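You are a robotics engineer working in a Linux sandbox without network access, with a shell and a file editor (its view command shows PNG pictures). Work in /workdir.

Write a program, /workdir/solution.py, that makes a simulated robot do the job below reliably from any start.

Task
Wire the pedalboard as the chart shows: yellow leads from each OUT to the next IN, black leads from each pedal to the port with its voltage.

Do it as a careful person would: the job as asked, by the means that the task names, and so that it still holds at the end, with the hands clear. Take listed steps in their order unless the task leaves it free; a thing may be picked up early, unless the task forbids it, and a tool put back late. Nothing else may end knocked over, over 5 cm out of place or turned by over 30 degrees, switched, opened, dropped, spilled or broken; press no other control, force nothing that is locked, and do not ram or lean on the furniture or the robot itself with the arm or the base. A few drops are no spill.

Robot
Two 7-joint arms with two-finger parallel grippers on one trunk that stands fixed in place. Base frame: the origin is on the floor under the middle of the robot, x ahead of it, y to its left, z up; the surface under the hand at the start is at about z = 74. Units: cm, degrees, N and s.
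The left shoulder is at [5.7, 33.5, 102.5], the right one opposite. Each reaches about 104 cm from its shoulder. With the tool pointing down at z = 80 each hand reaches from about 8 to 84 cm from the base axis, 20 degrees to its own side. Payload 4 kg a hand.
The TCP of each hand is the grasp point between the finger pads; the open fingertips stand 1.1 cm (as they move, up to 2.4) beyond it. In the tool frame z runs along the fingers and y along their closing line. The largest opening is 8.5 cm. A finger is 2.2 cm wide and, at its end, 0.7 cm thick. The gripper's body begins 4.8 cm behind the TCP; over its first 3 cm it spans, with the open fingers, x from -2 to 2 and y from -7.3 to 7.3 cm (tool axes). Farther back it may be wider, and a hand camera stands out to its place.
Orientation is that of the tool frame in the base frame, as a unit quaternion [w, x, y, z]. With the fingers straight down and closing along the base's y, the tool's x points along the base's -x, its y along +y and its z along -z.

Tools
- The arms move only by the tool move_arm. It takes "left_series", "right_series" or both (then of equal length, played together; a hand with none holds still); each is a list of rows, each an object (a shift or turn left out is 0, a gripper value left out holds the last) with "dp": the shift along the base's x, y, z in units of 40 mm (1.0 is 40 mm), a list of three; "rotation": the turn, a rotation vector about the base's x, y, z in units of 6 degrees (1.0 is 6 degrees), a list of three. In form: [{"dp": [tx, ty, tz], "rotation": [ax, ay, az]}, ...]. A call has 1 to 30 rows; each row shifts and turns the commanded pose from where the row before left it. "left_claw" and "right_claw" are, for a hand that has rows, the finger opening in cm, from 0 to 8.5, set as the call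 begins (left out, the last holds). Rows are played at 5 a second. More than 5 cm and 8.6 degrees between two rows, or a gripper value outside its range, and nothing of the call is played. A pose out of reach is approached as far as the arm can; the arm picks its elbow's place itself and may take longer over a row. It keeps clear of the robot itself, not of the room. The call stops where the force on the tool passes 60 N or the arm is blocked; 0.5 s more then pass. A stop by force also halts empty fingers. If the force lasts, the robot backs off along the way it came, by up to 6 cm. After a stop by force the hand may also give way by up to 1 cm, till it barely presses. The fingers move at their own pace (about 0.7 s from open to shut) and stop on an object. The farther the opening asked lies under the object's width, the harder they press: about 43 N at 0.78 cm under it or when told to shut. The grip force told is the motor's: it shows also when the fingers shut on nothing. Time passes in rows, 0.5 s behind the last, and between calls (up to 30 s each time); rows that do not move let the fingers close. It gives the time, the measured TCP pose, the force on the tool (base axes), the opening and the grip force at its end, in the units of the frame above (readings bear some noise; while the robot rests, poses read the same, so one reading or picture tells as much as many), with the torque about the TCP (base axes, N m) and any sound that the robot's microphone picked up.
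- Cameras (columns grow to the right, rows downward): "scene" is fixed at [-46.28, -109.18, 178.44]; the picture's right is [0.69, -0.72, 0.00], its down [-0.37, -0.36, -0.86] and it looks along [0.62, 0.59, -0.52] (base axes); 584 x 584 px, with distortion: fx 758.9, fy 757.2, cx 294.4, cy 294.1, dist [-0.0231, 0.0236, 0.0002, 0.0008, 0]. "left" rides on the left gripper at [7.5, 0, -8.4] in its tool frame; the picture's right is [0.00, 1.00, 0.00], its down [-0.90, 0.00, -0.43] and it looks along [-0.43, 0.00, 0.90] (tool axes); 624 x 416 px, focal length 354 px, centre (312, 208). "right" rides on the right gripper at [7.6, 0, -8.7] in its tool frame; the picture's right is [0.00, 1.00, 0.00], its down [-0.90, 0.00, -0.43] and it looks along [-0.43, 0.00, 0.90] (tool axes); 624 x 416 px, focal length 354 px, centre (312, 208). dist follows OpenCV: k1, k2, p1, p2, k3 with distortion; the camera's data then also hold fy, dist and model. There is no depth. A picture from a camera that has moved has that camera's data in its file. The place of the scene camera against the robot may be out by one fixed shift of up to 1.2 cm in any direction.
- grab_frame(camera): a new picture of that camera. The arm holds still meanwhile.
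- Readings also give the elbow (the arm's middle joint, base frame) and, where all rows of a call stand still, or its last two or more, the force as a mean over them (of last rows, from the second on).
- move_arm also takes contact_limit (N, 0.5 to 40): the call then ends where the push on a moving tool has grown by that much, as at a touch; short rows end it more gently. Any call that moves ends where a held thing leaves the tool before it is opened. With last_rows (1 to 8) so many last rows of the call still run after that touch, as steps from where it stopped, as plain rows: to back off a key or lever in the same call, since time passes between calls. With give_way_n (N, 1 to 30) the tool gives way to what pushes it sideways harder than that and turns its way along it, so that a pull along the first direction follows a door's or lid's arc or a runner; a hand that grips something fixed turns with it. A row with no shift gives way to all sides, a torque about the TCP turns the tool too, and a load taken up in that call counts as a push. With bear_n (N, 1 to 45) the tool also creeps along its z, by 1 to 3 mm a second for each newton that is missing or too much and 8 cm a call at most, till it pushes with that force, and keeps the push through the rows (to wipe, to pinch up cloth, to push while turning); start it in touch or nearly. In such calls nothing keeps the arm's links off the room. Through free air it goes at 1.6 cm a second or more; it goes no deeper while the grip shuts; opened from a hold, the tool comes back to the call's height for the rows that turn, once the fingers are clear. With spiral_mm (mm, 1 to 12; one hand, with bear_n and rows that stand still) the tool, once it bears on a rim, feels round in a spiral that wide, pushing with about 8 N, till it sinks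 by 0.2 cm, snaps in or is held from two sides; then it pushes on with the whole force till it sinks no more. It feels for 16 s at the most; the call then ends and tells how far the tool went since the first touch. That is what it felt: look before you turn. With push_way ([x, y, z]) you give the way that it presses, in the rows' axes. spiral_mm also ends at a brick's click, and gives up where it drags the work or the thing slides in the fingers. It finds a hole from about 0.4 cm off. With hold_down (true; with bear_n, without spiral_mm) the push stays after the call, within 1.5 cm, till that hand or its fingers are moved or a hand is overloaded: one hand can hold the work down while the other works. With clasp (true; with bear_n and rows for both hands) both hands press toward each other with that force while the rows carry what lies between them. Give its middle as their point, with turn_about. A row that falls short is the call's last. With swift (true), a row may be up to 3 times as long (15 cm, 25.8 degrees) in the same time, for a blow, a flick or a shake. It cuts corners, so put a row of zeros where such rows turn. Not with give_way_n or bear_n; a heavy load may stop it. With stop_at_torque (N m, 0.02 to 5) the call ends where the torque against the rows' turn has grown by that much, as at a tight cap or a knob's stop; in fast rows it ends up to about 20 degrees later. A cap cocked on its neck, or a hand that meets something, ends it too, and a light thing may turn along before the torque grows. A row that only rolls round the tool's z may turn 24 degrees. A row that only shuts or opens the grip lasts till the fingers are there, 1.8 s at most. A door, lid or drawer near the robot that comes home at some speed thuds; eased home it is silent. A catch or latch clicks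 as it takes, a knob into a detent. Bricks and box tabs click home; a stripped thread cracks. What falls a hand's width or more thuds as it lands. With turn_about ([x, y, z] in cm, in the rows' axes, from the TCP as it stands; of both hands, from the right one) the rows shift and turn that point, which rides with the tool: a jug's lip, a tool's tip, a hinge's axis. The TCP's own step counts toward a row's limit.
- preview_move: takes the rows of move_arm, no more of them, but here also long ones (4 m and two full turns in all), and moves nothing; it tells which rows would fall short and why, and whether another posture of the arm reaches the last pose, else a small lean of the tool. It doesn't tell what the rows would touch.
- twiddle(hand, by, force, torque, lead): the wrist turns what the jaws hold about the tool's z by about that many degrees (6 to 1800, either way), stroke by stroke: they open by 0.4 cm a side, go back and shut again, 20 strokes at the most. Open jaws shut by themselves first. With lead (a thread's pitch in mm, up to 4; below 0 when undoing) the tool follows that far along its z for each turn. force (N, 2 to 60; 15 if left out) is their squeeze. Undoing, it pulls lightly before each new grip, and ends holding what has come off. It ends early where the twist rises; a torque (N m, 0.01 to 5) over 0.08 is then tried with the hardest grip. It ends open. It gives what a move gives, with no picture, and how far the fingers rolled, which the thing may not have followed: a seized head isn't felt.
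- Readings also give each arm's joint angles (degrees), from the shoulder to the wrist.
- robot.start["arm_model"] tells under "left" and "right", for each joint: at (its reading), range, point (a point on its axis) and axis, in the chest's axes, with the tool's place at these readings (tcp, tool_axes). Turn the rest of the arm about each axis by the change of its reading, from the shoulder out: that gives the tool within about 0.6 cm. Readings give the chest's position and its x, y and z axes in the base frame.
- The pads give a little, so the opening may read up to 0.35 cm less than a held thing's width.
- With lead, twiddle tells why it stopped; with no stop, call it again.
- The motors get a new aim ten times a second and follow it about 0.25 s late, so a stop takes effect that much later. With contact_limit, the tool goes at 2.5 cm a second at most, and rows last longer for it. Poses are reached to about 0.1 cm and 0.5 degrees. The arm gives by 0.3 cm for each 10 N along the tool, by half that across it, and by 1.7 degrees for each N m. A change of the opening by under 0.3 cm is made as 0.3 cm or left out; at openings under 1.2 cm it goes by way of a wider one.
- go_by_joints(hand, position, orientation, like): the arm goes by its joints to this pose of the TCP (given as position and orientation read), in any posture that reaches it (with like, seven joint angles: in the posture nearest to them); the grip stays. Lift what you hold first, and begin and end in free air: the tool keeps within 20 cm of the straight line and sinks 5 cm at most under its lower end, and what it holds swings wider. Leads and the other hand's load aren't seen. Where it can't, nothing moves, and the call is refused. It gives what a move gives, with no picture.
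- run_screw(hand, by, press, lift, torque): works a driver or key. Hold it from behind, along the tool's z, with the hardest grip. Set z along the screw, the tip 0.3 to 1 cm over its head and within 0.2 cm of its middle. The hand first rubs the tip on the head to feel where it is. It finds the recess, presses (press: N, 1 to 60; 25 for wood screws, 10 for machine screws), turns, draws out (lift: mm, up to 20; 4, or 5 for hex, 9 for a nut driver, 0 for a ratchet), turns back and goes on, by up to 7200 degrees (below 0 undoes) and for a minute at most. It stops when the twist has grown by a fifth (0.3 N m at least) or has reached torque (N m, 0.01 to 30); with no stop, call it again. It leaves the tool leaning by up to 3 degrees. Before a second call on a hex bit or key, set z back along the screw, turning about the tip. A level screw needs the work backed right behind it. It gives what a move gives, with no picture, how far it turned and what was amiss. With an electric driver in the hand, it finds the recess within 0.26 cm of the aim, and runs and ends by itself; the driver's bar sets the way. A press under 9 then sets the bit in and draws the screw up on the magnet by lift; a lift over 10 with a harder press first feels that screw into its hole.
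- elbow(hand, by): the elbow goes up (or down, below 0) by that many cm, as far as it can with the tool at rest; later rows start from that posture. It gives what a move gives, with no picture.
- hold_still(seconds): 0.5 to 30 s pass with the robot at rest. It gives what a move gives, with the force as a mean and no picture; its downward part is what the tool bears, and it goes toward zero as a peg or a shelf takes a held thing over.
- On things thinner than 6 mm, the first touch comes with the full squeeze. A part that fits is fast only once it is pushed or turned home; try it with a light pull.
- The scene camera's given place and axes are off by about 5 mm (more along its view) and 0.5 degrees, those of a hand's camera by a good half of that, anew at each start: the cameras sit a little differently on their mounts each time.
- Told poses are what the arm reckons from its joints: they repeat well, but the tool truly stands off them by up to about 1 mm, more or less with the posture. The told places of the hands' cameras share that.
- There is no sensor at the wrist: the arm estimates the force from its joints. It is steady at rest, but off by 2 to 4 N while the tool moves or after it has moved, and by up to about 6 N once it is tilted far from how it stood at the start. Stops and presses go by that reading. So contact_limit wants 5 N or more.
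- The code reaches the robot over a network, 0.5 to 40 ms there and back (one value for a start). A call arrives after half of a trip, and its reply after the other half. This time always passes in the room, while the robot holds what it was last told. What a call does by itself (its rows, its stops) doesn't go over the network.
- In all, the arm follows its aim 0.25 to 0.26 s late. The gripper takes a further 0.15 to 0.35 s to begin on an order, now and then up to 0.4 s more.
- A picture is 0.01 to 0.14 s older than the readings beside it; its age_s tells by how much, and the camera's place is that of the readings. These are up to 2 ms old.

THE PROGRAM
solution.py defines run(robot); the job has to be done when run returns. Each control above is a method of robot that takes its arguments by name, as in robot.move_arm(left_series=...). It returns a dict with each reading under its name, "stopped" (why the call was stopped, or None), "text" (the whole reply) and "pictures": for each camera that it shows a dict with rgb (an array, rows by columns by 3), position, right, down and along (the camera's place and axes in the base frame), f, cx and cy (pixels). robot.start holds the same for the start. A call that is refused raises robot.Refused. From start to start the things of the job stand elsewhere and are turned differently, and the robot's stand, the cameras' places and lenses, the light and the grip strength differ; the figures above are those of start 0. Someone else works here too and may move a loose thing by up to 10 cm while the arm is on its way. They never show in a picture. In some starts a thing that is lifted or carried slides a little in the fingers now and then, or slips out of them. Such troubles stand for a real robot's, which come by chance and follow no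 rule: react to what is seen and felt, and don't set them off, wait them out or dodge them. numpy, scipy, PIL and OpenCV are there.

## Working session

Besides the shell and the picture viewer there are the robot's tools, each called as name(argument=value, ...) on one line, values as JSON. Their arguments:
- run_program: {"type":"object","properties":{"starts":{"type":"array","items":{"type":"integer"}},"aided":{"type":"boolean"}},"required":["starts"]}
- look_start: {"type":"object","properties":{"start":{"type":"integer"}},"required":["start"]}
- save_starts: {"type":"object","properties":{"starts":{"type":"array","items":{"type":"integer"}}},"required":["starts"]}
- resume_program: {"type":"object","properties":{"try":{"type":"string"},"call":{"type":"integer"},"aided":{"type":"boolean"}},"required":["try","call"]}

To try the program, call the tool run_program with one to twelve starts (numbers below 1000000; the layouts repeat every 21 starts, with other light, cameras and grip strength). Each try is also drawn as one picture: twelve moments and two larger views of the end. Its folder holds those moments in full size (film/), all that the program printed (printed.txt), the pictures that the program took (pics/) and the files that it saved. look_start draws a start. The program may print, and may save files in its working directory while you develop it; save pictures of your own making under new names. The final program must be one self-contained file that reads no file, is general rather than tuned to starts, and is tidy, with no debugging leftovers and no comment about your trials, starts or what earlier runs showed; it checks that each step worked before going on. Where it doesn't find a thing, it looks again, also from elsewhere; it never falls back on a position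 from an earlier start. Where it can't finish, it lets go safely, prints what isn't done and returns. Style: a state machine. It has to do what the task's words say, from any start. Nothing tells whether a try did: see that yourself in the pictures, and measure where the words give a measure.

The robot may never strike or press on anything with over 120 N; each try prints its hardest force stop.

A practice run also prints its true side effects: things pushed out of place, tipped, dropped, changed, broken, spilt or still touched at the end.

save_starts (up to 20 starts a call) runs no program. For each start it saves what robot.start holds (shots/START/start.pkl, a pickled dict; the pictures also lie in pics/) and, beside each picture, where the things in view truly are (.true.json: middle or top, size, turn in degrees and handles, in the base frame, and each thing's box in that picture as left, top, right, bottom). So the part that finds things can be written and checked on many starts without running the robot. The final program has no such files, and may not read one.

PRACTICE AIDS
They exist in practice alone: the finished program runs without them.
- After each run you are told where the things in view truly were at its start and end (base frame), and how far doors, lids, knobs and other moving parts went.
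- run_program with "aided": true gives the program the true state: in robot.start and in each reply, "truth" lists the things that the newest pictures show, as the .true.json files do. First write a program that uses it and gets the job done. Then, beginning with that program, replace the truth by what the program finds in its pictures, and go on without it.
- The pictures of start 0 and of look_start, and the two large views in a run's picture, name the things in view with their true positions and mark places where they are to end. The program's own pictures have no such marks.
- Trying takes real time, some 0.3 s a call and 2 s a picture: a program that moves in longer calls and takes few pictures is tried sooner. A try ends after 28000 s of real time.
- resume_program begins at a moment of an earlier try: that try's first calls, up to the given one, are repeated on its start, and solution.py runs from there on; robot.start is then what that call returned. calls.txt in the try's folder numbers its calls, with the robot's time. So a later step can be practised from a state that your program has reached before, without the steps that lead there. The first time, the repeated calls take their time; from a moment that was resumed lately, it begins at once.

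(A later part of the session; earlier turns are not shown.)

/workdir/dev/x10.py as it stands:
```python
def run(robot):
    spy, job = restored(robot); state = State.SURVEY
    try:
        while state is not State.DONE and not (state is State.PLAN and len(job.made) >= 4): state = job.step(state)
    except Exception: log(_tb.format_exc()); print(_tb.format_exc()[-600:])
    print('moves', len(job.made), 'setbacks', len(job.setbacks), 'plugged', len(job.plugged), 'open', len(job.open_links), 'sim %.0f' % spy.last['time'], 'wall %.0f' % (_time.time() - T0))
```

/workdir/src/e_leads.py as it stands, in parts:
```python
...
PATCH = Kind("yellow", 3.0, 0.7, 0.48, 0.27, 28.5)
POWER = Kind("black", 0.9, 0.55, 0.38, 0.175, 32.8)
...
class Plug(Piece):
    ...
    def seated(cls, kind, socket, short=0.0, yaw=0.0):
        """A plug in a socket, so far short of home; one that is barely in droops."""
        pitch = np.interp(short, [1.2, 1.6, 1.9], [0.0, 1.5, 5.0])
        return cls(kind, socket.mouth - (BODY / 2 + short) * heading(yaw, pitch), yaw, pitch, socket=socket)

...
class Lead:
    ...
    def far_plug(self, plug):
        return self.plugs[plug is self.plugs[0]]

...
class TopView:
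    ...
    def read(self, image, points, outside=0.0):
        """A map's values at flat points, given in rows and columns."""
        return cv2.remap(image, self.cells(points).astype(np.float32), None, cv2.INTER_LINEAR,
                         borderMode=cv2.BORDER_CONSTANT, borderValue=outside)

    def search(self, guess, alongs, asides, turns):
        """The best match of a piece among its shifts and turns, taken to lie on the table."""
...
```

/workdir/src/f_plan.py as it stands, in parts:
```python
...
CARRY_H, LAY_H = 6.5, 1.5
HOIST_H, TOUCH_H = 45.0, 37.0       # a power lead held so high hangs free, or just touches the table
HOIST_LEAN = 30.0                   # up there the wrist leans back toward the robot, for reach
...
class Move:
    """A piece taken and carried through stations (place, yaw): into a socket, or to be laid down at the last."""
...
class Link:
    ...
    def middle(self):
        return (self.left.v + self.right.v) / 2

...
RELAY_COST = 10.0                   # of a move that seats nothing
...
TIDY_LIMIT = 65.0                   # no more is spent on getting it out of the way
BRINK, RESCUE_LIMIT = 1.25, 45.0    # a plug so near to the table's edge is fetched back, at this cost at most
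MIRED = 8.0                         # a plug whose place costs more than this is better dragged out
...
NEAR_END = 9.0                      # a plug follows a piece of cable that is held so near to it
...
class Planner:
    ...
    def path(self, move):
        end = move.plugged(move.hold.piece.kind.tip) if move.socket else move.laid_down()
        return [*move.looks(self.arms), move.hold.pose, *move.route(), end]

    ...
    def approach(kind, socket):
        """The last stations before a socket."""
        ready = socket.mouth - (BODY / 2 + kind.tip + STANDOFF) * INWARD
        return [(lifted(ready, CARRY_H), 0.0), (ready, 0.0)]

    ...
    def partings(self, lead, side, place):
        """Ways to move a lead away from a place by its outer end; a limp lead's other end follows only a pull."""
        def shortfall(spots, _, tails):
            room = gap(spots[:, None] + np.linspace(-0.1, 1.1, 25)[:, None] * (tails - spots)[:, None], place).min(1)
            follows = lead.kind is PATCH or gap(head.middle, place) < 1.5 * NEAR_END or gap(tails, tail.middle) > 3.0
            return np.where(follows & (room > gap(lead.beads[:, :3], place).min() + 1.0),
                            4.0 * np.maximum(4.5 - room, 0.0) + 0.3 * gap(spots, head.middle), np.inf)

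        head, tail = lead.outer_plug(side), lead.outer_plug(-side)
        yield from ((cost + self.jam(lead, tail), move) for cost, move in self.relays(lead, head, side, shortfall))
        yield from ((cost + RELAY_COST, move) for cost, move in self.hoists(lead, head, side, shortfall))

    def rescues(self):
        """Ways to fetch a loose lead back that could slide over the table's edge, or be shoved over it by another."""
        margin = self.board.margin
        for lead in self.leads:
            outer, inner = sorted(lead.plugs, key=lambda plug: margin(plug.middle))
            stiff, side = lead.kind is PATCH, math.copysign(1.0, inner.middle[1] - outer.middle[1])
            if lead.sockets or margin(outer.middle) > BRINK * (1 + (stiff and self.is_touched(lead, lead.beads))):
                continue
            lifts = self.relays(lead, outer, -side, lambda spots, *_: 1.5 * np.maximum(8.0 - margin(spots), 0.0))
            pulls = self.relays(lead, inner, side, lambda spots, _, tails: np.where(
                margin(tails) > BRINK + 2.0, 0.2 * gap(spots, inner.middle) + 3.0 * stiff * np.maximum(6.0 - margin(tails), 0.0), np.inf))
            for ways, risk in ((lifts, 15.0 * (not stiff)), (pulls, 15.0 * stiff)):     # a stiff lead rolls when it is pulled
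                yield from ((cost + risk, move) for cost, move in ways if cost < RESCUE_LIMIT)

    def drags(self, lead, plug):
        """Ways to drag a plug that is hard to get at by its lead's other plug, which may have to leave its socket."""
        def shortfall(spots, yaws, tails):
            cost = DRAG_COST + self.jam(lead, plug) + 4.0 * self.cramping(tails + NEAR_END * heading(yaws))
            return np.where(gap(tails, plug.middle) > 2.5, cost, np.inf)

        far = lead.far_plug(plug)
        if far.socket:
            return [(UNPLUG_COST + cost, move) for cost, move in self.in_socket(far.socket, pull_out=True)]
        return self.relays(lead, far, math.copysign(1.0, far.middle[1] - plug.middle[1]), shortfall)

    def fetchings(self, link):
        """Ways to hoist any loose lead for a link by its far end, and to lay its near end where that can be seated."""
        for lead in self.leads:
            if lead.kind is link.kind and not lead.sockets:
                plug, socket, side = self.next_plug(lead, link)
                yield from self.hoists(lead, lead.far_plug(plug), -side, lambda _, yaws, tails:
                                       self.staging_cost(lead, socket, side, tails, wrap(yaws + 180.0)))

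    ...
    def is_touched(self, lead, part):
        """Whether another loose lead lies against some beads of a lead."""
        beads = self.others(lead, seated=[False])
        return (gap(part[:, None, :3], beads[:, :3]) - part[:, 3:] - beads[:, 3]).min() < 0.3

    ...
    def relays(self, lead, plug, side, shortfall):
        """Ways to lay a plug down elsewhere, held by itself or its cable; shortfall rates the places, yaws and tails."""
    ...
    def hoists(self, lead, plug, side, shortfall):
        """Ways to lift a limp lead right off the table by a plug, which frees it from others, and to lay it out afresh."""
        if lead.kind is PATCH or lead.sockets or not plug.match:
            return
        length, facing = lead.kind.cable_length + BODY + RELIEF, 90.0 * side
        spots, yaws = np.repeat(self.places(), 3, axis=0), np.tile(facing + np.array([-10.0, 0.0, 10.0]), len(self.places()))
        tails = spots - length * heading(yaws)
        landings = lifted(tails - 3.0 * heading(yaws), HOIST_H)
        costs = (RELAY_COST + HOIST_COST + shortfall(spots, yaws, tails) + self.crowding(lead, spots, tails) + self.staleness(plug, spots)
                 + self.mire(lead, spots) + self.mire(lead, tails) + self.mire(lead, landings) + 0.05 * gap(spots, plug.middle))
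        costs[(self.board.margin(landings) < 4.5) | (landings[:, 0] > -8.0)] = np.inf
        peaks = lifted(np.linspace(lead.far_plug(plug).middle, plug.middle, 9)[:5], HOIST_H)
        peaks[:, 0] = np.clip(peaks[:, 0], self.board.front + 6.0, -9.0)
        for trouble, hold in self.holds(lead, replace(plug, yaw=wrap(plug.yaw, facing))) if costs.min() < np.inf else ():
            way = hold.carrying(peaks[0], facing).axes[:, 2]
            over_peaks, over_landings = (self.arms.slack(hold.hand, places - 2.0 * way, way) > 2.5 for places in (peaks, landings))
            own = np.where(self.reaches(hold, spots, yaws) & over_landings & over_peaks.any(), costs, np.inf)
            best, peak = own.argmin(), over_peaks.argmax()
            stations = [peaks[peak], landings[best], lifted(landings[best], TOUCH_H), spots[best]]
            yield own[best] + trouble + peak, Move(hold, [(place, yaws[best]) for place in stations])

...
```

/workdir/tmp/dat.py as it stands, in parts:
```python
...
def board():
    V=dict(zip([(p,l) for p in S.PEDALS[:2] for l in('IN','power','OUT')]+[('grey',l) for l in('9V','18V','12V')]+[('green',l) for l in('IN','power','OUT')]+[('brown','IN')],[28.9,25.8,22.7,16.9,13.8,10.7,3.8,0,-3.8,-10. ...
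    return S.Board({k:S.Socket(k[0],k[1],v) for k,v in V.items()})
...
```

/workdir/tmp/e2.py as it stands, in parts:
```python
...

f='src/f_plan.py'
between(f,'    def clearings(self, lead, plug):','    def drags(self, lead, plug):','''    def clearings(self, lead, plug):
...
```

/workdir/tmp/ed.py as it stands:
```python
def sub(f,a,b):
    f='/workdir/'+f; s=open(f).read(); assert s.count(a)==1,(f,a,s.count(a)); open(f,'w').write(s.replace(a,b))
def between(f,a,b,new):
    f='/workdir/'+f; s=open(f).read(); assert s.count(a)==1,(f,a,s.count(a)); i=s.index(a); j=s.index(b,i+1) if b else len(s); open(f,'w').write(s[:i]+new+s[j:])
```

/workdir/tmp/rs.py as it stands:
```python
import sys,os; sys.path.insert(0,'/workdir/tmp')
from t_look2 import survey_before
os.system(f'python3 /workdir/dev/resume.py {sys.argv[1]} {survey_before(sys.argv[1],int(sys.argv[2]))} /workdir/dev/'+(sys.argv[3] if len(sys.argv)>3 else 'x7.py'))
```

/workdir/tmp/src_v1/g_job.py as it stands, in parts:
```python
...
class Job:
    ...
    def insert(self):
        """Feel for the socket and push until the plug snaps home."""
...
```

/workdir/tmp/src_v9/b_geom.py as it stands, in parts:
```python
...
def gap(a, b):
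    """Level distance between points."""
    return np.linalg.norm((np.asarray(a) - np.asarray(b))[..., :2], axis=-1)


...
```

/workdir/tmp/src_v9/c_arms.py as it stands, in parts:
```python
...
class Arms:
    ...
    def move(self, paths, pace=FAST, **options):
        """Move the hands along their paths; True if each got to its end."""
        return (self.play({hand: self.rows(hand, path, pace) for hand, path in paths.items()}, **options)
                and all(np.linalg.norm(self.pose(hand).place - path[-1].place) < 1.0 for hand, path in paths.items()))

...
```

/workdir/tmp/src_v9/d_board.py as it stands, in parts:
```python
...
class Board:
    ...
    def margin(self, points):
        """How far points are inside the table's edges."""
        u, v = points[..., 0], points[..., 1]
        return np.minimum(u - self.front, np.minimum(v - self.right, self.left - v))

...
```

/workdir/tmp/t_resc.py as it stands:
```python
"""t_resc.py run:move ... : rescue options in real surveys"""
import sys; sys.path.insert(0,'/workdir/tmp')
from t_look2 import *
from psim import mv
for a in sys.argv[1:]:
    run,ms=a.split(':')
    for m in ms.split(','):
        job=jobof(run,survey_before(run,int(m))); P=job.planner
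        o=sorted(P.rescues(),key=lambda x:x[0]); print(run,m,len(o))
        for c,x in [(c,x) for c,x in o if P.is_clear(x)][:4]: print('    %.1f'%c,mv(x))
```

```bash
cd /workdir && python3 tmp/br.py 029_start25676 | cut -c1-400; grep -n "MOVE\|^S[0-9]\|^      \|thud\|THUD" runs/029_start25676/log.txt | cut -c1-200; python3 tmp/sv.py 029_start25676:5,6,7,8,9
```

```text
== 029_start25676
5 lYc(-20,17,y92)>(-12,36,y89) | 6 lY(-12,41,y89)>(-9,50,y85) THUD ? | 7 lY@(-2,9,y0)t12>(-12,51,y81) POP THUD ? | 8 rY(-12,-27,y85)t20>blueOUT ?
11:S0 edges [-20.8  55.7 -64.1] ok=False
12:      yellow Plug(-12.56 -16.30 0.70 y-82 p0 m0.97) blue OUT(-1.55 8.81 4.10 y0 p0 m1.00)
13:      yellow Plug(-13.58 -59.71 0.70 y-92 p0 m0.95) Plug(-11.93 -27.06 0.70 y85 p0 m0.98)
14:      yellow Plug(-11.80 -8.10 0.70 y-64 p0 m0.93) Plug(-20.55 23.25 0.27 y92 p0 m0.00)
15:      black Plug(-14.74 -40.48 0.55 y-88 p0 m0.91) Plug(-15.92 -3.42 0.55 y92 p0 m0.91)
16:      black Plug(-15.17 -55.28 0.55 y-104 p0 m0.88) Plug(-7.10 -19.16 0.55 y79 p0 m0.92)
17:      black Plug(-10.56 -55.38 0.55 y-102 p0 m0.89) Plug(-3.72 -18.96 0.55 y79 p0 m0.92)
19:MOVE 5 left yellow Piece(-20.35 16.69 0.27 y92 p0 m1.00) tilt0 turn-0 roll0 -> lay (-12 29 y89) (-12 36 y89)
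42:S1 edges [-20.8  55.7 -64.1] ok=True
43:      yellow Plug(-15.49 -8.85 0.70 y-74 p0 m0.96) blue OUT(-1.55 8.81 4.10 y0 p0 m1.00)
44:      yellow Plug(-13.59 -59.74 0.70 y-92 p0 m0.94) Plug(-11.96 -27.08 0.70 y85 p0 m0.95)
45:      yellow Plug(-11.68 41.25 0.70 y89 p0 m0.98) Plug(-12.26 8.64 0.70 y-94 p0 m0.90)
46:      black Plug(-15.19 -55.33 0.55 y-104 p0 m0.87) Plug(-7.07 -19.17 0.55 y79 p0 m0.93)
47:      black Plug(-15.11 -40.48 0.55 y-89 p0 m0.90) Plug(-17.50 -3.55 0.55 y99 p0 m0.92)
48:      black Plug(-3.70 -19.01 0.55 y79 p0 m0.92) Plug(-10.57 -55.44 0.55 y-102 p0 m0.90)
50:MOVE 6 left yellow Plug(-11.68 41.25 0.70 y89 p0 m0.98) tilt0 turn-0 roll0 -> lay (-9 50 y85) (-9 50 y85)
64:   #48 t=372.1 move l[-8.76 49.8 3.36] [85 0 0] op1.40 F[-1 2 1] q[-33 58 -34 74 -146 -58 -92] {'contact_limit': 14.0}  ['heard: thud, thud']
79:S2 edges [-20.8  55.7 -64.1] ok=False
80:      yellow Plug(-8.66 50.02 0.70 y86 p0 m0.98) Plug(-13.68 17.78 0.70 y-104 p0 m0.98)
81:      yellow Plug(-11.91 -27.09 0.70 y85 p0 m0.98) Plug(-13.56 -59.71 0.70 y-92 p0 m0.92)
82:      yellow blue OUT(-1.55 8.81 4.10 y0 p0 m1.00) Plug(-21.64 -3.56 0.27 y-90 p0 m0.00)
83:      black Plug(-15.16 -55.30 0.55 y-104 p0 m0.88) Plug(-7.09 -19.18 0.55 y79 p0 m0.93)
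84:      black Plug(-10.54 -55.39 0.55 y-102 p0 m0.89) Plug(-3.68 -18.99 0.55 y80 p0 m0.93)
86:MOVE 7 left yellow blue OUT(-1.55 8.81 4.10 y0 p0 m1.00) tilt12 turn0 roll0 -> lay (-6 9 y0) (-6 9 y0) (-12 21 y81) (-12 51 y81)
101:   #76 t=442.6 move l[-14.89 50.79 16.39] [81 12 0] op2.24 F[-1 0 -1] q[-34 39 -36 88 -142 -62 -95] {'contact_limit': 14.0}  ['heard: thud, thud']
117:S3 edges [-20.8  55.7 -64.1] ok=False
118:      yellow Plug(-8.67 49.96 0.70 y86 p0 m0.98) Plug(-13.70 17.80 0.70 y-104 p0 m0.98)
119:      yellow Plug(-13.55 -59.73 0.70 y-92 p0 m0.96) Plug(-11.91 -27.08 0.70 y85 p0 m0.98)
120:      black Plug(-15.16 -55.29 0.55 y-104 p0 m0.88) Plug(-7.11 -19.15 0.55 y79 p0 m0.93)
121:      black Plug(-10.55 -55.39 0.55 y-102 p0 m0.89) Plug(-3.74 -18.99 0.55 y79 p0 m0.92)
123:MOVE 8 right yellow Plug(-11.91 -27.08 0.70 y85 p0 m0.98) tilt20 turn0 roll0 -> blue OUT (-13 -17 y90) (-13 2 y90) (-6 9 y0) (-6 9 y0)
167:S4 edges [-20.8  55.7 -64.1] ok=False
168:      yellow Plug(-11.88 -17.15 0.70 y-77 p0 m0.97) blue OUT(-1.55 8.81 4.10 y0 p0 m1.00)
169:      yellow Plug(-13.69 17.83 0.70 y-104 p0 m0.98) Plug(-8.65 50.00 0.70 y86 p0 m0.98)
170:      black Plug(-8.72 -11.88 0.55 y41 p0 m0.96) Plug(-14.57 -46.89 0.55 y-87 p0 m0.94)
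171:      black Plug(-10.55 -55.40 0.55 y-102 p0 m0.92) Plug(-3.70 -18.94 0.55 y79 p0 m0.93)
```

View /workdir/tmp/v.png

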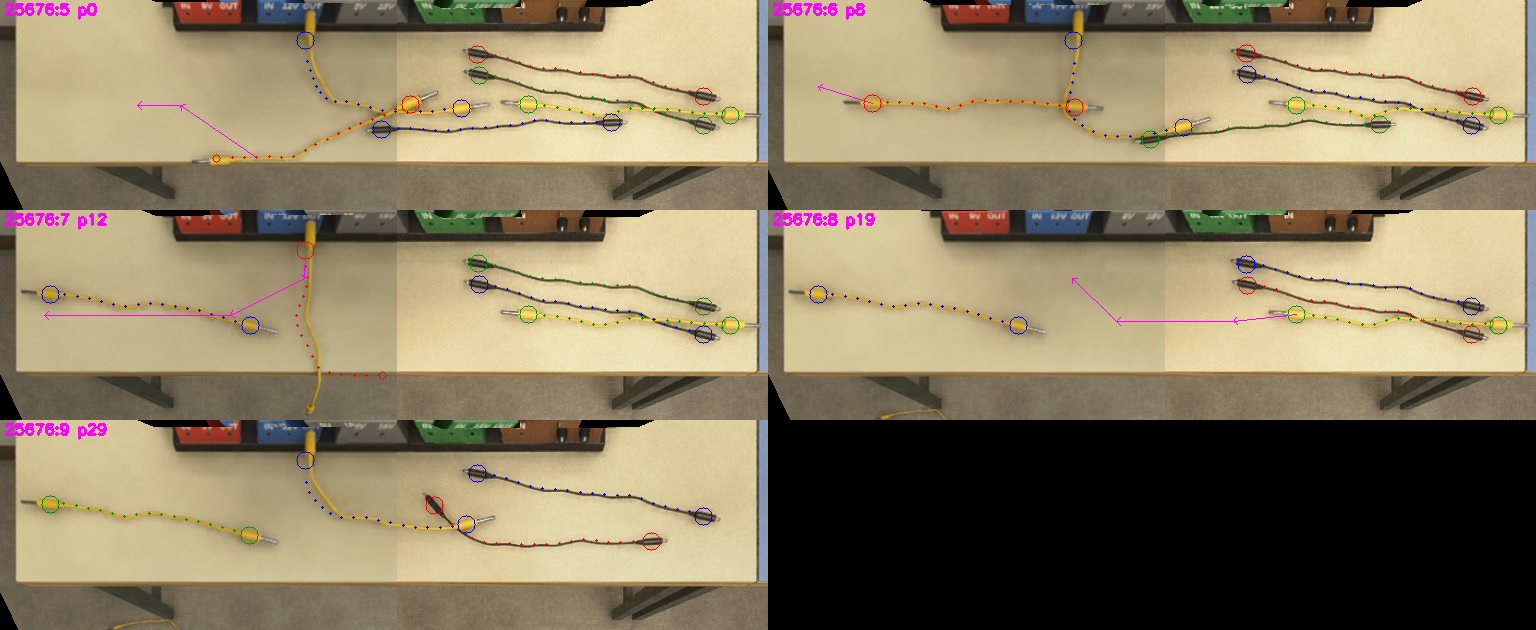

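```bash
cd /workdir && cat tmp/t_drag.py; python3 - <<'E'
import glob,re,collections
T=collections.defaultdict(list)
for r in sorted(glob.glob('runs/02[12367]_*')):
    s=int(r.split('start')[1]); p=open(r+'/printed.txt').read()
    g=re.search(r'moves (\d+) setbacks (\d+) plugged (\d+) open (\d+)',p)
    T[s%21].append('%s:%s'%(r[5:].replace('_start','/'),g and '%sm%s'%(g[1],' OPEN'+g[4] if g[4]!='0' else '')))
for k in sorted(T): print(k,T[k])
E
python3 tmp/t_drag.py 8 021_ 022_ 023_ 026_ 027_ | cut -c1-330
```

```text
import sys,re,glob,pickle,numpy as np,itertools
runs=sorted(sum([glob.glob('/workdir/runs/'+a+'*') for a in sys.argv[2:]],[]),key=lambda r:int(r.split('start')[1])%21); lim=float(sys.argv[1])
for run in runs:
    L=open(run+'/log.txt').read().split('\n'); mv=None; out=[]; last=None
    for l in L:
        if l.startswith('MOVE'):
            g=re.match(r'MOVE (\d+) (\w)\w+ (\w)\w+ (.*?)\((\S+) (\S+) .*-> (.*?) ?(\(.*)?$',l); st=g[8] or ''
            mv='%s %s%s(%.0f,%.0f)>%s'%(g[1],g[3].upper(),'c'*(g[4]=='Piece'),float(g[5]),float(g[6]),g[7].replace(' ','') if g[7]!='lay' else st[st.rfind('('):].split(' y')[0].replace(' ',',')+')'); at=np.array([float(g[5]),float(g[6])]); kind=g[3]
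        g=re.match(r'S(\d+) edges',l)
        if g:
            now=pickle.load(open(run+'/s%03d.pkl'%int(g[1]),'rb'))['leads']
            if last and mv and len(now)==len(last)==6:
                own=min((a for a in last if a['plugs'][0]['kind'][0]==kind),key=lambda a:np.linalg.norm(a['course'][:,:2]-at,axis=1).min())
                for k in ('yellow','black'):
                    A=[a for a in last if a['plugs'][0]['kind']==k and a is not own]; B=[b for b in now if b['plugs'][0]['kind']==k]
                    def d(a,b):
                        P=[p['middle'][:2] for p in a['plugs']]; Q=[p['middle'][:2] for p in b['plugs']]
                        return min(max(np.linalg.norm(P[0]-Q[i]),np.linalg.norm(P[1]-Q[1-i])) for i in (0,1))
                    best=min(itertools.permutations(B,len(A)),key=lambda o:sum(map(d,A,o)))
                    for a,b in zip(A,best):
                        if d(a,b)>lim and all(p['match'] for p in a['plugs']): out.append('%s: %s%.0f'%(mv,k[0].upper(),d(a,b)))
            last=now; mv=None
    n=int(run.split('start')[1]); print('L%d'%(n%21),n,' | '.join(out))
0 ['021/84:0m', '022/105:45m OPEN1', '023/126:46m OPEN2', '023/147:46m OPEN3', '026/168:23m', '026/189:22m', '027/28770:21m']
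1 ['022/64:20m', '026/169:21m']
2 ['021/44:21m', '023/65:28m', '026/170:21m']
3 ['022/66:22m', '027/21003:18m']
4 ['022/67:23m', '027/21781:26m']
5 ['021/47:22m', '023/68:23m', '027/22559:23m']
6 ['021/90:22m', '022/111:46m OPEN1', '023/132:27m', '023/153:28m', '026/174:26m', '027/29553:22m']
7 ['021/49:20m', '023/70:20m', '027/23338:19m']
8 ['021/50:28m', '023/71:23m', '026/176:27m']
9 ['022/72:22m', '027/24117:21m']
10 ['021/52:25m', '023/73:25m', '026/178:24m']
11 ['021/74:35m', '022/95:22m', '027/24896:27m']
12 ['021/54:21m', '023/75:22m', '026/180:22m']
13 ['021/76:22m', '026/181:23m']
14 ['022/77:26m', '027/25676:20m OPEN1']
15 ['022/78:21m', '026/183:21m']
16 ['021/79:29m', '027/26455:22m']
17 ['022/59:22m', '023/80:21m', '026/185:25m']
18 ['022/81:23m', '027/27234:24m']
19 ['022/61:21m', '023/82:21m', '026/187:23m']
20 ['021/83:26m', '027/28013:23m']
L0 84 
L0 105 2 B(-5,-38)>(-10,-55): B16 | 33 B(-6,-24)>(-15,-3): B12 | 34 B(-15,-3)>blue12V: Y14 | 34 B(-15,-3)>blue12V: B13
L0 147 2 B(-5,-36)>(-10,-54): B16 | 6 Y(-18,7)>blueIN: B9 | 14 B(-10,-54)>(-13,-58): B9 | 24 Yc(-11,-28)>(-15,-22): B8 | 41 Y(-13,-12)>(-7,-16): B14
L0 126 42 B(-12,-31)>(-16,-17): B15 | 43 B(-16,-17)>blue12V: Y28 | 43 B(-16,-17)>blue12V: B10 | 44 B(-15,-17)>grey12V: Y25
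L0 189 
L0 168 2 B(-5,-37)>(-10,-54): B16
L0 28770 2 B(-5,-37)>(-10,-54): B16
L1 64 
L1 169 13 B(-6,-18)>blue12V: Y14
L2 44 
L2 65 17 B(-8,-17)>blue12V: B9
L2 170 
L3 66 
L3 21003 
L4 67 
L4 21781 
L5 47 3 Y(-6,5)>(-10,-59): Y42 | 3 Y(-6,5)>(-10,-59): B13
L5 68 3 Y(-6,8)>(-10,-56): Y42 | 3 Y(-6,8)>(-10,-56): B9 | 14 B(-11,-23)>blue12V: Y16
L5 22559 3 Y(-6,5)>(-10,-59): Y42
L6 90 14 B(-6,-7)>grey18V: Y9
L6 111 21 Y(-10,-17)>(-12,-7): B10 | 23 Y(-17,-12)>(-13,-3): B10 | 28 B(-18,6)>(-16,17): Y9
L6 153 
L6 132 
L6 174 
L6 29553 14 B(-6,-6)>grey18V: Y10
L7 49 4 Y(-7,3)>greenIN: Y21
L7 70 4 Y(-7,3)>greenIN: Y21
L7 23338 4 Y(-7,3)>greenIN: Y21
L8 50 
L8 71 
L8 176 15 B(-17,-9)>blue12V: Y22
L9 72 8 B(-17,0)>red9V: Y25
L9 24117 8 B(-17,-0)>red9V: Y25 | 13 B(-8,-18)>(-16,-16): B9
L10 52 
L10 73 10 B(-9,-14)>(-16,16): Y11 | 11 B(-17,17)>red9V: Y13
L10 178 
L11 74 2 B(-10,6)>(-16,22): B12 | 16 B(-18,-5)>red9V: B16
L11 95 2 B(-9,2)>(-16,19): B13 | 3 B(-10,-16)>(-7,-59): B32 | 4 B(-12,-48)>(-12,-54): Y11 | 5 Y(-4,-0)>(-15,-59): Y18
L11 24896 2 B(-9,4)>(-16,20): B13
L12 54 
L12 75 
L12 180 
L13 76 1 B(-9,-38)>(-12,-54): B16 | 12 B(-13,-16)>blue12V: Y13 | 15 B(-15,-18)>grey12V: B19
L13 181 1 B(-9,-38)>(-12,-54): B16 | 13 B(-13,-16)>blue12V: Y13
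L14 77 3 Y(-13,5)>(-13,-56): Y11 | 13 B(-7,-16)>blue12V: Y16
L14 25676 1 B(-10,-44)>(-15,-55): B8 | 3 Y(-13,2)>(-13,-60): Y34 | 3 Y(-13,2)>(-13,-60): Y29
L15 78 2 Y(-7,2)>(-8,-58): Y13 | 8 B(-14,-5)>red9V: B15
L15 183 3 Y(-6,2)>(-10,-59): Y33 | 4 B(-11,-42)>(-15,-59): B11 | 5 Y(-9,12)>blueOUT: Y8 | 6 Y(-16,38)>(-9,51): B12 | 7 Y(-7,-14)>greenIN: B12 | 10 B(-14,-16)>red9V: B20
L16 79 2 B(-4,-47)>(-10,-54): B9 | 11 B(-7,-17)>(-12,11): B22 | 12 B(-12,11)>red9V: B18 | 19 B(-8,-15)>blue12V: B10
L16 26455 2 B(-4,-46)>(-10,-53): B9 | 4 Y(-13,3)>greenIN: B20 | 5 Y(-3,47)>(-9,53): B20 | 12 B(-15,-3)>grey9V: B23 | 13 B(-7,-55)>layHOIST: B22
L17 59 
L17 80 6 Y(-14,12)>blueOUT: Y13
L17 185 
L18 81 4 Y(-4,8)>(-9,-59): Y10
L18 27234 4 Y(-4,10)>(-9,-58): Y23 | 14 B(-11,-18)>blue12V: Y12
L19 61 
L19 82 
L19 187 15 B(-7,-17)>grey18V: Y8 | 17 B(-16,-1)>grey18V: B15
L20 83 13 B(-16,13)>blue12V: B14
L20 28013 13 B(-16,14)>blue12V: B14
```

```bash
cd /workdir && python3 - <<'E'
import sys; sys.path.insert(0,'tmp')
from ed import *
between('src/f_plan.py','    def rescues(self):','    def drags(self, lead, plug):','''    def rescues(self):
        """Ways to fetch a plug back from the table's edge; one that hangs over it comes up only if its lead is hoisted."""
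        def shortfall(places):
            return 1.5 * np.maximum(8.0 - self.board.margin(places), 0.0)

        for lead in self.leads:
            outer, inner = sorted(lead.plugs, key=lambda plug: self.board.margin(plug.middle))
            shoved = lead.kind is PATCH and self.is_touched(lead, lead.beads)
            if self.board.margin(outer.middle) < (0.0 if lead.sockets else BRINK * (1 + shoved)):
                side = math.copysign(1.0, outer.middle[1] - inner.middle[1])
                ways = [(cost, move) for cost, move in self.relays(lead, outer, side, lambda spots, *_: shortfall(spots))
                        if gap(move.hold.piece.middle, outer.middle) < NEAR_END]
                for side in (1.0, -1.0):
                    ways += self.hoists(lead, inner, side, lambda spots, _, tails: shortfall(spots) + shortfall(tails))
                yield from ((cost, move) for cost, move in ways if cost < RESCUE_LIMIT or not outer.match)

''')
sub('src/f_plan.py','''        """Ways to lift a limp lead right off the table by a plug, which frees it from others, and to lay it out afresh."""
        if lead.kind is PATCH or lead.sockets or not plug.match:
            return
''','''        """Ways to lift a lead right off the table by a plug, which frees it from others, and to lay it out afresh."""
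        if not plug.match:
            return
        leaving = self.approach(lead.kind, plug.socket)[::-1] if plug.socket else []
''')
sub('src/f_plan.py','Move(hold, [(place, yaws[best]) for place in stations])','Move(hold, leaving + [(place, yaws[best]) for place in stations])')
sub('src/f_plan.py','''        yield from ((cost + RELAY_COST, move) for cost, move in self.hoists(lead, head, side, shortfall))
''','''        if lead.kind is POWER:
            yield from ((cost + RELAY_COST, move) for cost, move in self.hoists(lead, head, side, shortfall))
''')
sub('src/f_plan.py','''        """Ways to hoist any loose lead for a link by its far end, and to lay its near end where that can be seated."""
        for lead in self.leads:
            if lead.kind is link.kind and not lead.sockets:''','''        """Ways to hoist any loose power lead for a link by its far end, and to lay its near end where that can be seated."""
        for lead in self.leads:
            if lead.kind is link.kind is POWER and not lead.sockets:''')
sub('src/f_plan.py','# a power lead held so high hangs free','# a lead held so high hangs free')
E
python3 dev/build.py dev/spy.py && python3 tmp/q.py | grep -v "^\[" && python3 tmp/t_resc.py 029_start25676:7 027_start25676:4 023_start126:42 026_start178:1 021_start52:1; python3 tmp/t_brink.py 021_ 022_ 023_ 026_ 027_ | cut -c1-220; cat runs/029_start25676/calls.txt | head -3; wc -l runs/029_start25676/calls.txt
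```

```text
    36.1 r Y(-10,-27)RH>(-9,-22)
    33.7 r Y(-10,-27)t-24H>(-9,-55)
    13.3 l Yc(-20,18)>(-12,38)
    14.3 l Yc(-20,16)>(-12,36)
    70.7 l Y(-12,-8)H>(-9,-6)
029_start25676 7 12
    31.5 l Y(-2,9)H>(-7,30)
    31.6 l Y(-2,9)H>(-9,-6)
    31.8 l Y(-2,9)t12H>(-9,-10)
    32.0 r Y(-2,9)t24H>(-10,15)
027_start25676 4 107
    11.4 l Y(-19,15)>(-12,42)
    12.1 l Y(-19,15)t12>(-12,42)
    12.1 l Y(-19,15)t-12>(-12,42)
    12.4 l Y(-19,15)T>(-12,42)
023_start126 42 3
    38.6 r B(-12,-31)RH>(-10,-14)
    39.6 r B(-12,-31)TRH>(-10,-14)
    41.3 r B(-12,-31)TRH>(-7,-44)
026_start178 1 93
    15.7 r B(-20,-45)>(-15,-46)
    16.4 r B(-20,-45)T>(-15,-46)
    16.5 r B(-20,-45)t12>(-15,-46)
    16.5 r B(-20,-45)t-12>(-15,-46)
021_start52 1 93
    15.8 r B(-20,-45)>(-15,-46)
    16.5 r B(-20,-45)T>(-15,-46)
    16.5 r B(-20,-45)t12>(-15,-46)
    16.5 r B(-20,-45)t-12>(-15,-46)
021_start47 3 black [([-15.3, -61.7], 0.94), ([-13.0, -32.6], 0.77)] [2.  7.8] [] []
021_start47 4 black [([-12.9, -32.6], 0.85), ([-15.2, -61.8], 0.94)] [7.9 2. ] [] []
021_start47 5 black [([-15.5, -49.3], 0.96), ([-18.5, -12.3], 0.91)] [5.3 2.3] [] []
021_start47 5 black [([-12.9, -32.7], 0.85), ([-15.2, -61.8], 0.93)] [7.9 2. ] [] []
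021_start47 6 black [([-12.9, -32.6], 0.84), ([-15.3, -61.8], 0.93)] [7.9 1.9] [] []
021_start47 7 black [([-15.2, -61.8], 0.93), ([-12.9, -32.6], 0.85)] [2.  7.9] [] []
021_start47 8 black [([-15.2, -61.8], 0.94), ([-12.9, -32.7], 0.84)] [1.9 7.9] [] []
021_start47 9 black [([-15.3, -61.8], 0.93), ([-13.0, -32.6], 0.85)] [1.9 7.8] [] []
021_start47 10 black [([-13.0, -32.6], 0.85), ([-15.2, -61.8], 0.93)] [7.8 2. ] [] []
021_start47 11 black [([-13.0, -32.6], 0.86), ([-15.2, -61.8], 0.93)] [7.8 2. ] [] []
021_start47 12 black [([-14.9, -62.1], 0.94), ([-13.1, -31.3], 0.97)] [1.7 7.7] [] []
021_start49 0 black [([-17.6, 0.3], 0.93), ([-18.7, -36.8], 0.93)] [3.2 2.1] [] []
021_start49 1 black [([-18.8, -36.8], 0.93), ([-17.7, 0.3], 0.93)] [2.  3.1] [] []
021_start49 2 black [([-17.7, 0.2], 0.94), ([-18.8, -36.8], 0.92)] [3.1 2. ] [] []
021_start49 3 black [([-17.6, 0.3], 0.93), ([-18.8, -36.8], 0.92)] [3.2 2. ] [] []
021_start49 4 black [([-18.7, -36.9], 0.92), ([-17.6, 0.3], 0.93)] [2.1 3.2] [] []
021_start49 5 black [([-17.7, 0.2], 0.93), ([-18.8, -36.9], 0.93)] [3.1 2. ] [] []
021_start49 6 black [([-17.6, 0.4], 0.92), ([-18.7, -36.8], 0.92)] [3.2 2.1] [] []
021_start49 7 black [([-17.7, 0.2], 0.93), ([-18.7, -36.8], 0.92)] [3.1 2.1] [] []
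021_start49 8 black [([-18.8, -36.8], 0.93), ([-17.8, 0.4], 0.93)] [2. 3.] [] []
021_start52 0 black [([-10.5, -9.0], 0.96), ([-19.9, -44.9], 0.94)] [10.3  0.9] [('16', 'r B(-20,-45)>(-15,-46)')] ['r B(-20,-45)>(-15,-46)']
021_start54 1 yellow [([-17.5, 0.2], 0.98), ([-18.5, 32.9], 0.99)] [3.3 2.3] [] []
021_start54 6 yellow [([-17.6, 0.3], 0.98), ([-18.6, 32.9], 0.98)] [3.2 2.2] [] []
022_start105 21 black [([-6.7, -26.6], 0.83), ([-17.6, -61.8], 0.91)] [14.1  2.2] [] []
022_start105 34 yellow [([-10.1, -27.0], 0.97), ([-20.4, -12.6], 0.75)] [10.7  0.4] [('24', 'l Yc(-16,-15)T>(-14,-1)')] ['r Yc(-16,-15)T>(-14,-1)']
022_start105 35 yellow [([-10.0, -26.8], 0.98), ([-20.7, -11.5], 0.75)] [10.8  0.1] [('24', 'l Yc(-17,-15)t24T>(-14,-1)')] ['l Yc(-17,-15)t24T>(-14,-1)']
022_start111 21 black [([-11.4, -38.9], 0.88), ([-18.8, -3.0], 0.94)] [9.4 2. ] [] []
023_start126 39 black [([-18.7, -58.2], 0.96), ([-9.8, -24.5], 0.0)] [ 2.1 11. ] [] []
023_start126 40 black [([-18.7, -58.2], 0.96), ([-10.5, -24.2], 0.77)] [ 2.1 10.3] [] []
023_start126 41 black [([-19.5, -59.8], 0.92), ([-12.0, -24.6], 0.9)] [1.3 8.8] [('39', 'r B(-12,-31)RH>(-10,-14)')] ['r B(-12,-31)RH>(-10,-14)']
023_start126 41 black [([-3.6, -61.3], 0.9), ([-12.2, -31.0], 0.85)] [0.6 8.6] [('39', 'r B(-12,-31)RH>(-10,-14)')] ['r B(-12,-31)RH>(-10,-14)']
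023_start126 42 black [([-11.5, -24.9], 0.84), ([-18.7, -59.7], 0.92)] [9.3 2.1] [] []
023_start147 16 black [([-8.5, -34.7], 0.78), ([-13.8, -71.4], 0.0)] [12.3 -8.9] [('48', 'r B(-9,-35)RH>(-7,-48)')] ['r B(-9,-35)RH>(-7,-48)']
023_start147 17 black [([-6.0, -28.6], 0.83), ([-12.6, -65.1], 0.0)] [14.8 -2.6] [('43', 'r B(-6,-29)RH>(-10,-18)')] ['r B(-6,-29)RH>(-10,-18)']
023_start147 18 black [([-6.0, -28.6], 0.85), ([-12.6, -65.0], 0.0)] [14.8 -2.5] [('44', 'r B(-6,-29)RH>(-10,-18)')] ['r B(-6,-29)RH>(-10,-18)']
023_start147 19 black [([-5.9, -28.2], 0.85), ([-12.7, -64.6], 0.0)] [14.9 -2.1] [('70', 'r B(-6,-28)t-34TH>(-7,-49)')] ['r B(-6,-28)t-34TH>(-12,-12)']
023_start147 20 black [([-5.8, -27.9], 0.85), ([-12.9, -64.2], 0.0)] [15.  -1.7] [('67', 'r B(-6,-28)t-44TH>(-7,-52)')] ['r B(-6,-28)t-44TH>(-13,29)']
023_start147 21 black [([-6.0, -28.6], 0.86), ([-12.5, -65.0], 0.0)] [14.8 -2.5] [('42', 'r B(-6,-29)RH>(-10,-18)')] ['r B(-6,-29)RH>(-10,-18)']
023_start147 22 black [([-6.0, -28.6], 0.85), ([-12.5, -65.1], 0.0)] [14.8 -2.6] [('42', 'r B(-6,-29)RH>(-10,-18)')] ['r B(-6,-29)RH>(-10,-18)']
023_start147 23 black [([-4.3, -25.0], 0.76), ([-18.7, -58.2], 0.95)] [16.5  2.1] [] []
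023_start147 24 black [([-4.0, -24.5], 0.84), ([-18.5, -58.4], 0.96)] [16.8  2.3] [('74', 'r B(-6,-26)RH>(-9,-16)')] ['r B(-6,-26)RH>(-9,-16)']
023_start147 24 black [([-5.9, -25.7], 0.84), ([-13.0, -62.1], 0.0)] [14.9  0.4] [('74', 'r B(-6,-26)RH>(-9,-16)')] ['r B(-6,-26)RH>(-9,-16)']
023_start147 25 black [([-18.5, -58.4], 0.96), ([-4.0, -24.5], 0.81)] [ 2.3 16.8] [('52', 'r B(-10,-41)RH>(-10,-54)')] ['r B(-10,-41)RH>(-10,-54)']
023_start147 25 black [([-10.2, -41.4], 0.85), ([-14.0, -78.4], 0.0)] [ 10.6 -15.9] [('52', 'r B(-10,-41)RH>(-10,-54)')] ['r B(-10,-41)RH>(-10,-54)']
023_start147 26 black [([-4.0, -24.5], 0.83), ([-18.6, -58.4], 0.96)] [16.8  2.2] [('74', 'r B(-6,-26)RH>(-9,-16)')] ['r B(-6,-26)RH>(-9,-16)']
023_start147 26 black [([-5.9, -25.7], 0.84), ([-12.7, -62.1], 0.0)] [14.9  0.4] [('74', 'r B(-6,-26)RH>(-9,-16)')] ['r B(-6,-26)RH>(-9,-16)']
023_start147 27 black [([-4.0, -24.4], 0.84), ([-18.5, -58.4], 0.95)] [16.8  2.3] [('74', 'r B(-6,-26)RH>(-9,-16)')] ['r B(-6,-26)RH>(-9,-16)']
023_start147 27 black [([-5.9, -25.7], 0.82), ([-13.2, -62.0], 0.0)] [14.9  0.5] [('74', 'r B(-6,-26)RH>(-9,-16)')] ['r B(-6,-26)RH>(-9,-16)']
023_start147 28 black [([-4.1, -24.5], 0.83), ([-18.6, -58.3], 0.95)] [16.7  2.2] [('74', 'r B(-6,-26)RH>(-9,-16)')] ['r B(-6,-26)RH>(-9,-16)']
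023_start147 28 black [([-5.9, -25.7], 0.84), ([-13.2, -62.1], 0.0)] [14.9  0.4] [('74', 'r B(-6,-26)RH>(-9,-16)')] ['r B(-6,-26)RH>(-9,-16)']
023_start147 29 black [([-18.5, -58.4], 0.96), ([-4.0, -24.4], 0.82)] [ 2.3 16.8] [('74', 'r B(-6,-26)RH>(-9,-16)')] ['r B(-6,-26)RH>(-9,-16)']
023_start147 29 black [([-6.0, -25.9], 0.79), ([-13.2, -62.3], 0.0)] [14.8  0.2] [('74', 'r B(-6,-26)RH>(-9,-16)')] ['r B(-6,-26)RH>(-9,-16)']
023_start147 30 black [([-18.5, -58.4], 0.96), ([-4.0, -24.4], 0.84)] [ 2.3 16.8] [('74', 'r B(-6,-26)RH>(-9,-16)')] ['r B(-6,-26)RH>(-9,-16)']
023_start147 30 black [([-5.9, -25.8], 0.81), ([-12.8, -62.1], 0.0)] [14.9  0.4] [('74', 'r B(-6,-26)RH>(-9,-16)')] ['r B(-6,-26)RH>(-9,-16)']
023_start147 31 black [([-18.5, -58.4], 0.96), ([-4.0, -24.5], 0.83)] [ 2.3 16.8] [('74', 'r B(-6,-26)RH>(-9,-16)')] ['r B(-6,-26)RH>(-9,-16)']
023_start147 31 black [([-6.0, -26.0], 0.76), ([-13.2, -62.3], 0.0)] [14.8  0.2] [('74', 'r B(-6,-26)RH>(-9,-16)')] ['r B(-6,-26)RH>(-9,-16)']
023_start147 32 black [([-4.0, -24.5], 0.85), ([-18.5, -58.4], 0.96)] [16.8  2.3] [] []
023_start65 17 black [([-8.1, -18.0], 0.95), ([-18.9, 17.0], 0.96)] [13.1  2.3] [] []
023_start68 0 black [([-18.5, -9.2], 0.96), ([-15.6, -46.2], 0.97)] [2.3 5.2] [] []
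023_start68 3 black [([-12.9, -59.4], 0.96), ([-18.0, -23.1], 0.0)] [1.5 2.8] [] []
023_start68 4 black [([-10.7, -22.7], 0.92), ([-12.9, -59.4], 0.97)] [10.1  1.4] [] []
023_start68 5 black [([-13.0, -59.4], 0.96), ([-10.7, -22.7], 0.92)] [ 1.4 10.1] [] []
023_start68 6 black [([-15.5, -46.2], 0.96), ([-18.5, -9.3], 0.95)] [5.3 2.3] [] []
023_start68 6 black [([-10.8, -22.7], 0.91), ([-13.0, -59.4], 0.97)] [10.   1.4] [] []
023_start68 7 black [([-15.6, -46.3], 0.96), ([-18.5, -9.3], 0.96)] [5.2 2.3] [] []
023_start68 7 black [([-10.8, -22.7], 0.92), ([-13.0, -59.4], 0.97)] [10.   1.4] [] []
023_start68 8 black [([-15.5, -46.2], 0.96), ([-18.5, -9.2], 0.96)] [5.3 2.3] [] []
023_start68 8 black [([-10.7, -22.7], 0.92), ([-12.9, -59.4], 0.97)] [10.1  1.4] [] []
023_start68 9 black [([-18.5, -9.3], 0.96), ([-15.5, -46.2], 0.96)] [2.3 5.3] [] []
023_start68 9 black [([-10.7, -22.7], 0.92), ([-12.9, -59.4], 0.97)] [10.1  1.5] [] []
023_start68 10 black [([-10.7, -22.6], 0.92), ([-12.9, -59.4], 0.97)] [10.1  1.4] [] []
023_start68 11 black [([-12.9, -59.4], 0.97), ([-10.7, -22.6], 0.91)] [ 1.4 10.1] [] []
023_start68 12 black [([-12.9, -59.4], 0.97), ([-10.7, -22.7], 0.93)] [ 1.4 10.1] [] []
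023_start68 13 yellow [([-15.7, -26.1], 0.97), ([-11.1, -58.6], 0.98)] [5.1 2.2] [('34', 'r Y(-16,-26)t-12H>(-10,-13)')] ['r Y(-16,-26)t-12H>(-10,-13)']
023_start68 13 black [([-13.0, -59.2], 0.9), ([-10.9, -22.6], 0.96)] [1.6 9.9] [('34', 'r Y(-16,-26)t-12H>(-10,-13)')] ['r Y(-16,-26)t-12H>(-10,-13)']
023_start70 0 black [([-17.7, 0.1], 0.94), ([-18.7, -37.1], 0.93)] [3.1 2.1] [] []
023_start70 1 black [([-17.6, 0.1], 0.94), ([-18.7, -37.1], 0.92)] [3.2 2.1] [] []
023_start70 2 black [([-17.6, 0.1], 0.94), ([-18.7, -37.1], 0.93)] [3.2 2.1] [] []
023_start70 3 black [([-17.6, 0.2], 0.94), ([-18.6, -37.1], 0.93)] [3.2 2.2] [] []
023_start70 4 black [([-17.6, 0.1], 0.93), ([-18.7, -37.1], 0.93)] [3.2 2.1] [] []
023_start70 5 black [([-17.6, 0.1], 0.94), ([-18.7, -37.1], 0.93)] [3.2 2.1] [] []
023_start70 6 black [([-17.6, 0.1], 0.94), ([-18.7, -37.1], 0.93)] [3.2 2.1] [] []
023_start70 7 black [([-17.6, 0.2], 0.95), ([-18.7, -37.1], 0.93)] [3.2 2.1] [] []
023_start70 8 black [([-17.6, 0.1], 0.94), ([-18.6, -37.1], 0.92)] [3.2 2.2] [] []
023_start70 9 black [([-17.6, 0.1], 0.94), ([-18.6, -37.1], 0.93)] [3.2 2.2] [] []
023_start73 0 black [([-19.8, -42.7], 0.92), ([-10.3, -6.8], 0.95)] [ 1.  10.5] [('16', 'r B(-20,-43)>(-15,-44)')] ['r B(-20,-43)>(-15,-44)']
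026_start176 18 yellow [([-15.1, -30.2], 0.98), ([-12.4, -63.3], 0.0)] [ 5.7 -0.3] [('34', 'r Y(-15,-30)t-12H>(-7,-17)')] ['r Y(-15,-30)t-12H>(-7,-17)']
026_start178 0 black [([-19.8, -44.5], 0.92), ([-10.4, -8.6], 0.96)] [ 1.  10.4] [('16', 'r B(-20,-45)>(-15,-46)')] ['r B(-20,-45)>(-15,-46)']
026_start181 17 yellow [([-14.3, -24.2], 0.98), ([-18.6, -56.6], 0.98)] [6.5 2.2] [] []
026_start181 18 yellow [([-14.3, -24.2], 0.98), ([-18.5, -56.6], 0.98)] [6.5 2.3] [] []
026_start189 16 yellow [([-15.0, -32.3], 0.98), ([-5.4, -64.1], 0.0)] [ 5.8 -0.1] [('33', 'r Y(-15,-32)H>(-13,-23)')] ['r Y(-15,-32)H>(-13,-23)']
027_start23338 0 black [([-18.8, -37.3], 0.95), ([-17.7, -0.3], 0.96)] [2.  3.1] [] []
027_start23338 1 black [([-17.8, -0.3], 0.96), ([-18.8, -37.3], 0.94)] [3. 2.] [] []
027_start23338 2 black [([-18.8, -37.3], 0.94), ([-17.8, -0.2], 0.96)] [2. 3.] [] []
027_start23338 3 black [([-18.8, -37.3], 0.94), ([-17.7, -0.0], 0.93)] [2.  3.1] [] []
027_start23338 4 black [([-17.8, -0.3], 0.95), ([-18.8, -37.3], 0.94)] [3. 2.] [] []
027_start23338 5 black [([-17.7, -0.2], 0.96), ([-18.8, -37.3], 0.94)] [3.1 2. ] [] []
027_start23338 6 black [([-18.8, -37.3], 0.94), ([-17.8, -0.2], 0.97)] [2. 3.] [] []
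027_start23338 7 black [([-18.8, -37.3], 0.94), ([-17.8, -0.2], 0.97)] [2. 3.] [] []
027_start23338 8 black [([-17.8, -0.3], 0.96), ([-18.8, -37.3], 0.94)] [3. 2.] [] []
027_start25676 3 yellow [([-7.8, -14.6], 0.91), ([-18.7, 15.4], 0.97)] [13.   2.1] [('11', 'l Y(-19,15)>(-12,42)')] ['l Y(-19,15)>(-12,42)']
027_start25676 4 yellow [([-11.8, -8.1], 0.92), ([-20.5, 23.0], 0.0)] [9.  0.3] [('13', 'l Yc(-20,18)>(-12,38)')] ['l Yc(-20,18)>(-12,38)']
1461
1 13.5 s go_by_joints
2 26.1 s go_by_joints
3 27.4 s move_arm
293 runs/029_start25676/calls.txt
```

```bash
cd /workdir && python3 - <<'E'
import sys; sys.path.insert(0,'tmp')
from ed import *
between('src/f_plan.py','    def rescues(self):','    def drags(self, lead, plug):','''    def rescues(self):
        """Ways to fetch plugs back that hang over the table's edge, could slide over it, or be shoved by another lead."""
        for lead in self.leads:
            outer = min(lead.plugs, key=lambda plug: self.board.margin(plug.middle))
            shoved = lead.kind is PATCH and self.is_touched(lead, lead.beads)
            if self.board.margin(outer.middle) < (0.0 if lead.sockets else BRINK * (1 + shoved)):
                yield from ((cost, move) for cost, move in self.recoveries(lead, outer) if cost < RESCUE_LIMIT)

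    def recoveries(self, lead, outer):
        """Ways to lift a plug in from the edge, to pull it straight away from that, or to hoist its whole lead."""
        def shortfall(places):
            return 1.5 * np.maximum(8.0 - self.board.margin(places), 0.0)

        def pull(spots, _, tails):          # pulled along the edge, a plug would drop over it or stay hanging
            gain = self.board.margin(tails) - self.board.margin(outer.middle)
            return np.where(gain > np.maximum(0.6 * gap(tails, outer.middle), 3.0), 0.2 * gap(spots, inner.middle), np.inf)

        inner = lead.far_plug(outer)
        side = math.copysign(1.0, outer.middle[1] - inner.middle[1])
        yield from ((cost, move) for cost, move in self.relays(lead, outer, side, lambda spots, *_: shortfall(spots))
                    if gap(move.hold.piece.middle, outer.middle) < NEAR_END)
        yield from () if inner.socket else self.relays(lead, inner, -side, pull)
        for side in (1.0, -1.0):
            yield from self.hoists(lead, inner, side, lambda spots, _, tails: shortfall(spots) + shortfall(tails))

''')
sub('src/f_plan.py','BRINK, RESCUE_LIMIT = 1.25, 45.0','BRINK, RESCUE_LIMIT = 1.25, 55.0')
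E
python3 dev/build.py dev/spy.py && python3 tmp/q.py | grep -v "^\[" && python3 tmp/t_resc.py 029_start25676:7 027_start25676:4 023_start126:42 026_start178:1 026_start176:19 026_start189:17 023_start68:14 023_start147:17,18,25 | awk '/^[0-9]/{n=0} n++<3'; python3 tmp/rs.py 029_start25676 7 x10.py
```

```text
    36.1 r Y(-10,-27)RH>(-9,-22)
    33.7 r Y(-10,-27)t-24H>(-9,-55)
    13.3 l Yc(-20,18)>(-12,38)
    14.3 l Yc(-20,16)>(-12,36)
029_start25676 7 9
    31.5 l Y(-2,9)H>(-7,30)
    31.6 l Y(-2,9)H>(-9,-6)
027_start25676 4 115
    11.4 l Y(-19,15)>(-12,42)
    12.1 l Y(-19,15)t12>(-12,42)
023_start126 42 22
    20.9 r B(-12,-31)R>(-16,-20)
    21.9 r B(-12,-31)TR>(-16,-20)
026_start178 1 93
    15.7 r B(-20,-45)>(-15,-46)
    16.4 r B(-20,-45)T>(-15,-46)
026_start176 19 218
    12.3 r Y(-15,-30)>(-16,-23)
    13.0 r Y(-15,-30)t12>(-16,-23)
026_start189 17 225
    12.7 r Y(-15,-32)>(-16,-25)
    13.0 r Y(-15,-32)T>(-16,-25)
023_start68 14 55
    16.8 r Y(-16,-26)>(-16,-22)
    17.5 r Y(-16,-26)t12>(-16,-22)
023_start147 17 9
    34.4 r B(-9,-35)R>(-10,-21)
    35.6 r B(-9,-35)TR>(-10,-21)
023_start147 18 6
    32.5 r B(-6,-29)R>(-10,-21)
    34.5 r B(-6,-29)TR>(-10,-21)
023_start147 25 0
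survey call 65
```

```bash
cd /workdir && sed -n 221,227p runs/029_start25676/calls.txt; grep -n "#6[3-7] " runs/029_start25676/log.txt | cut -c1-100
```

```text
221 396.0 s hold_still
222 396.0 s grab_frame
223 397.0 s hold_still
224 397.0 s grab_frame
225 400.9 s preview_move
226 403.8 s move_arm
227 404.9 s move_arm
76:   #63 pic 16 left SURVEY 
77:   #65 pic 17 right SURVEY 
87:   #67 t=403.8 move l[-4.35 15.64 18.6 ] [0 12 0] op2.24 F[0 3 0] q[-6 52 -55 69 -130 -70 -47] r[
```

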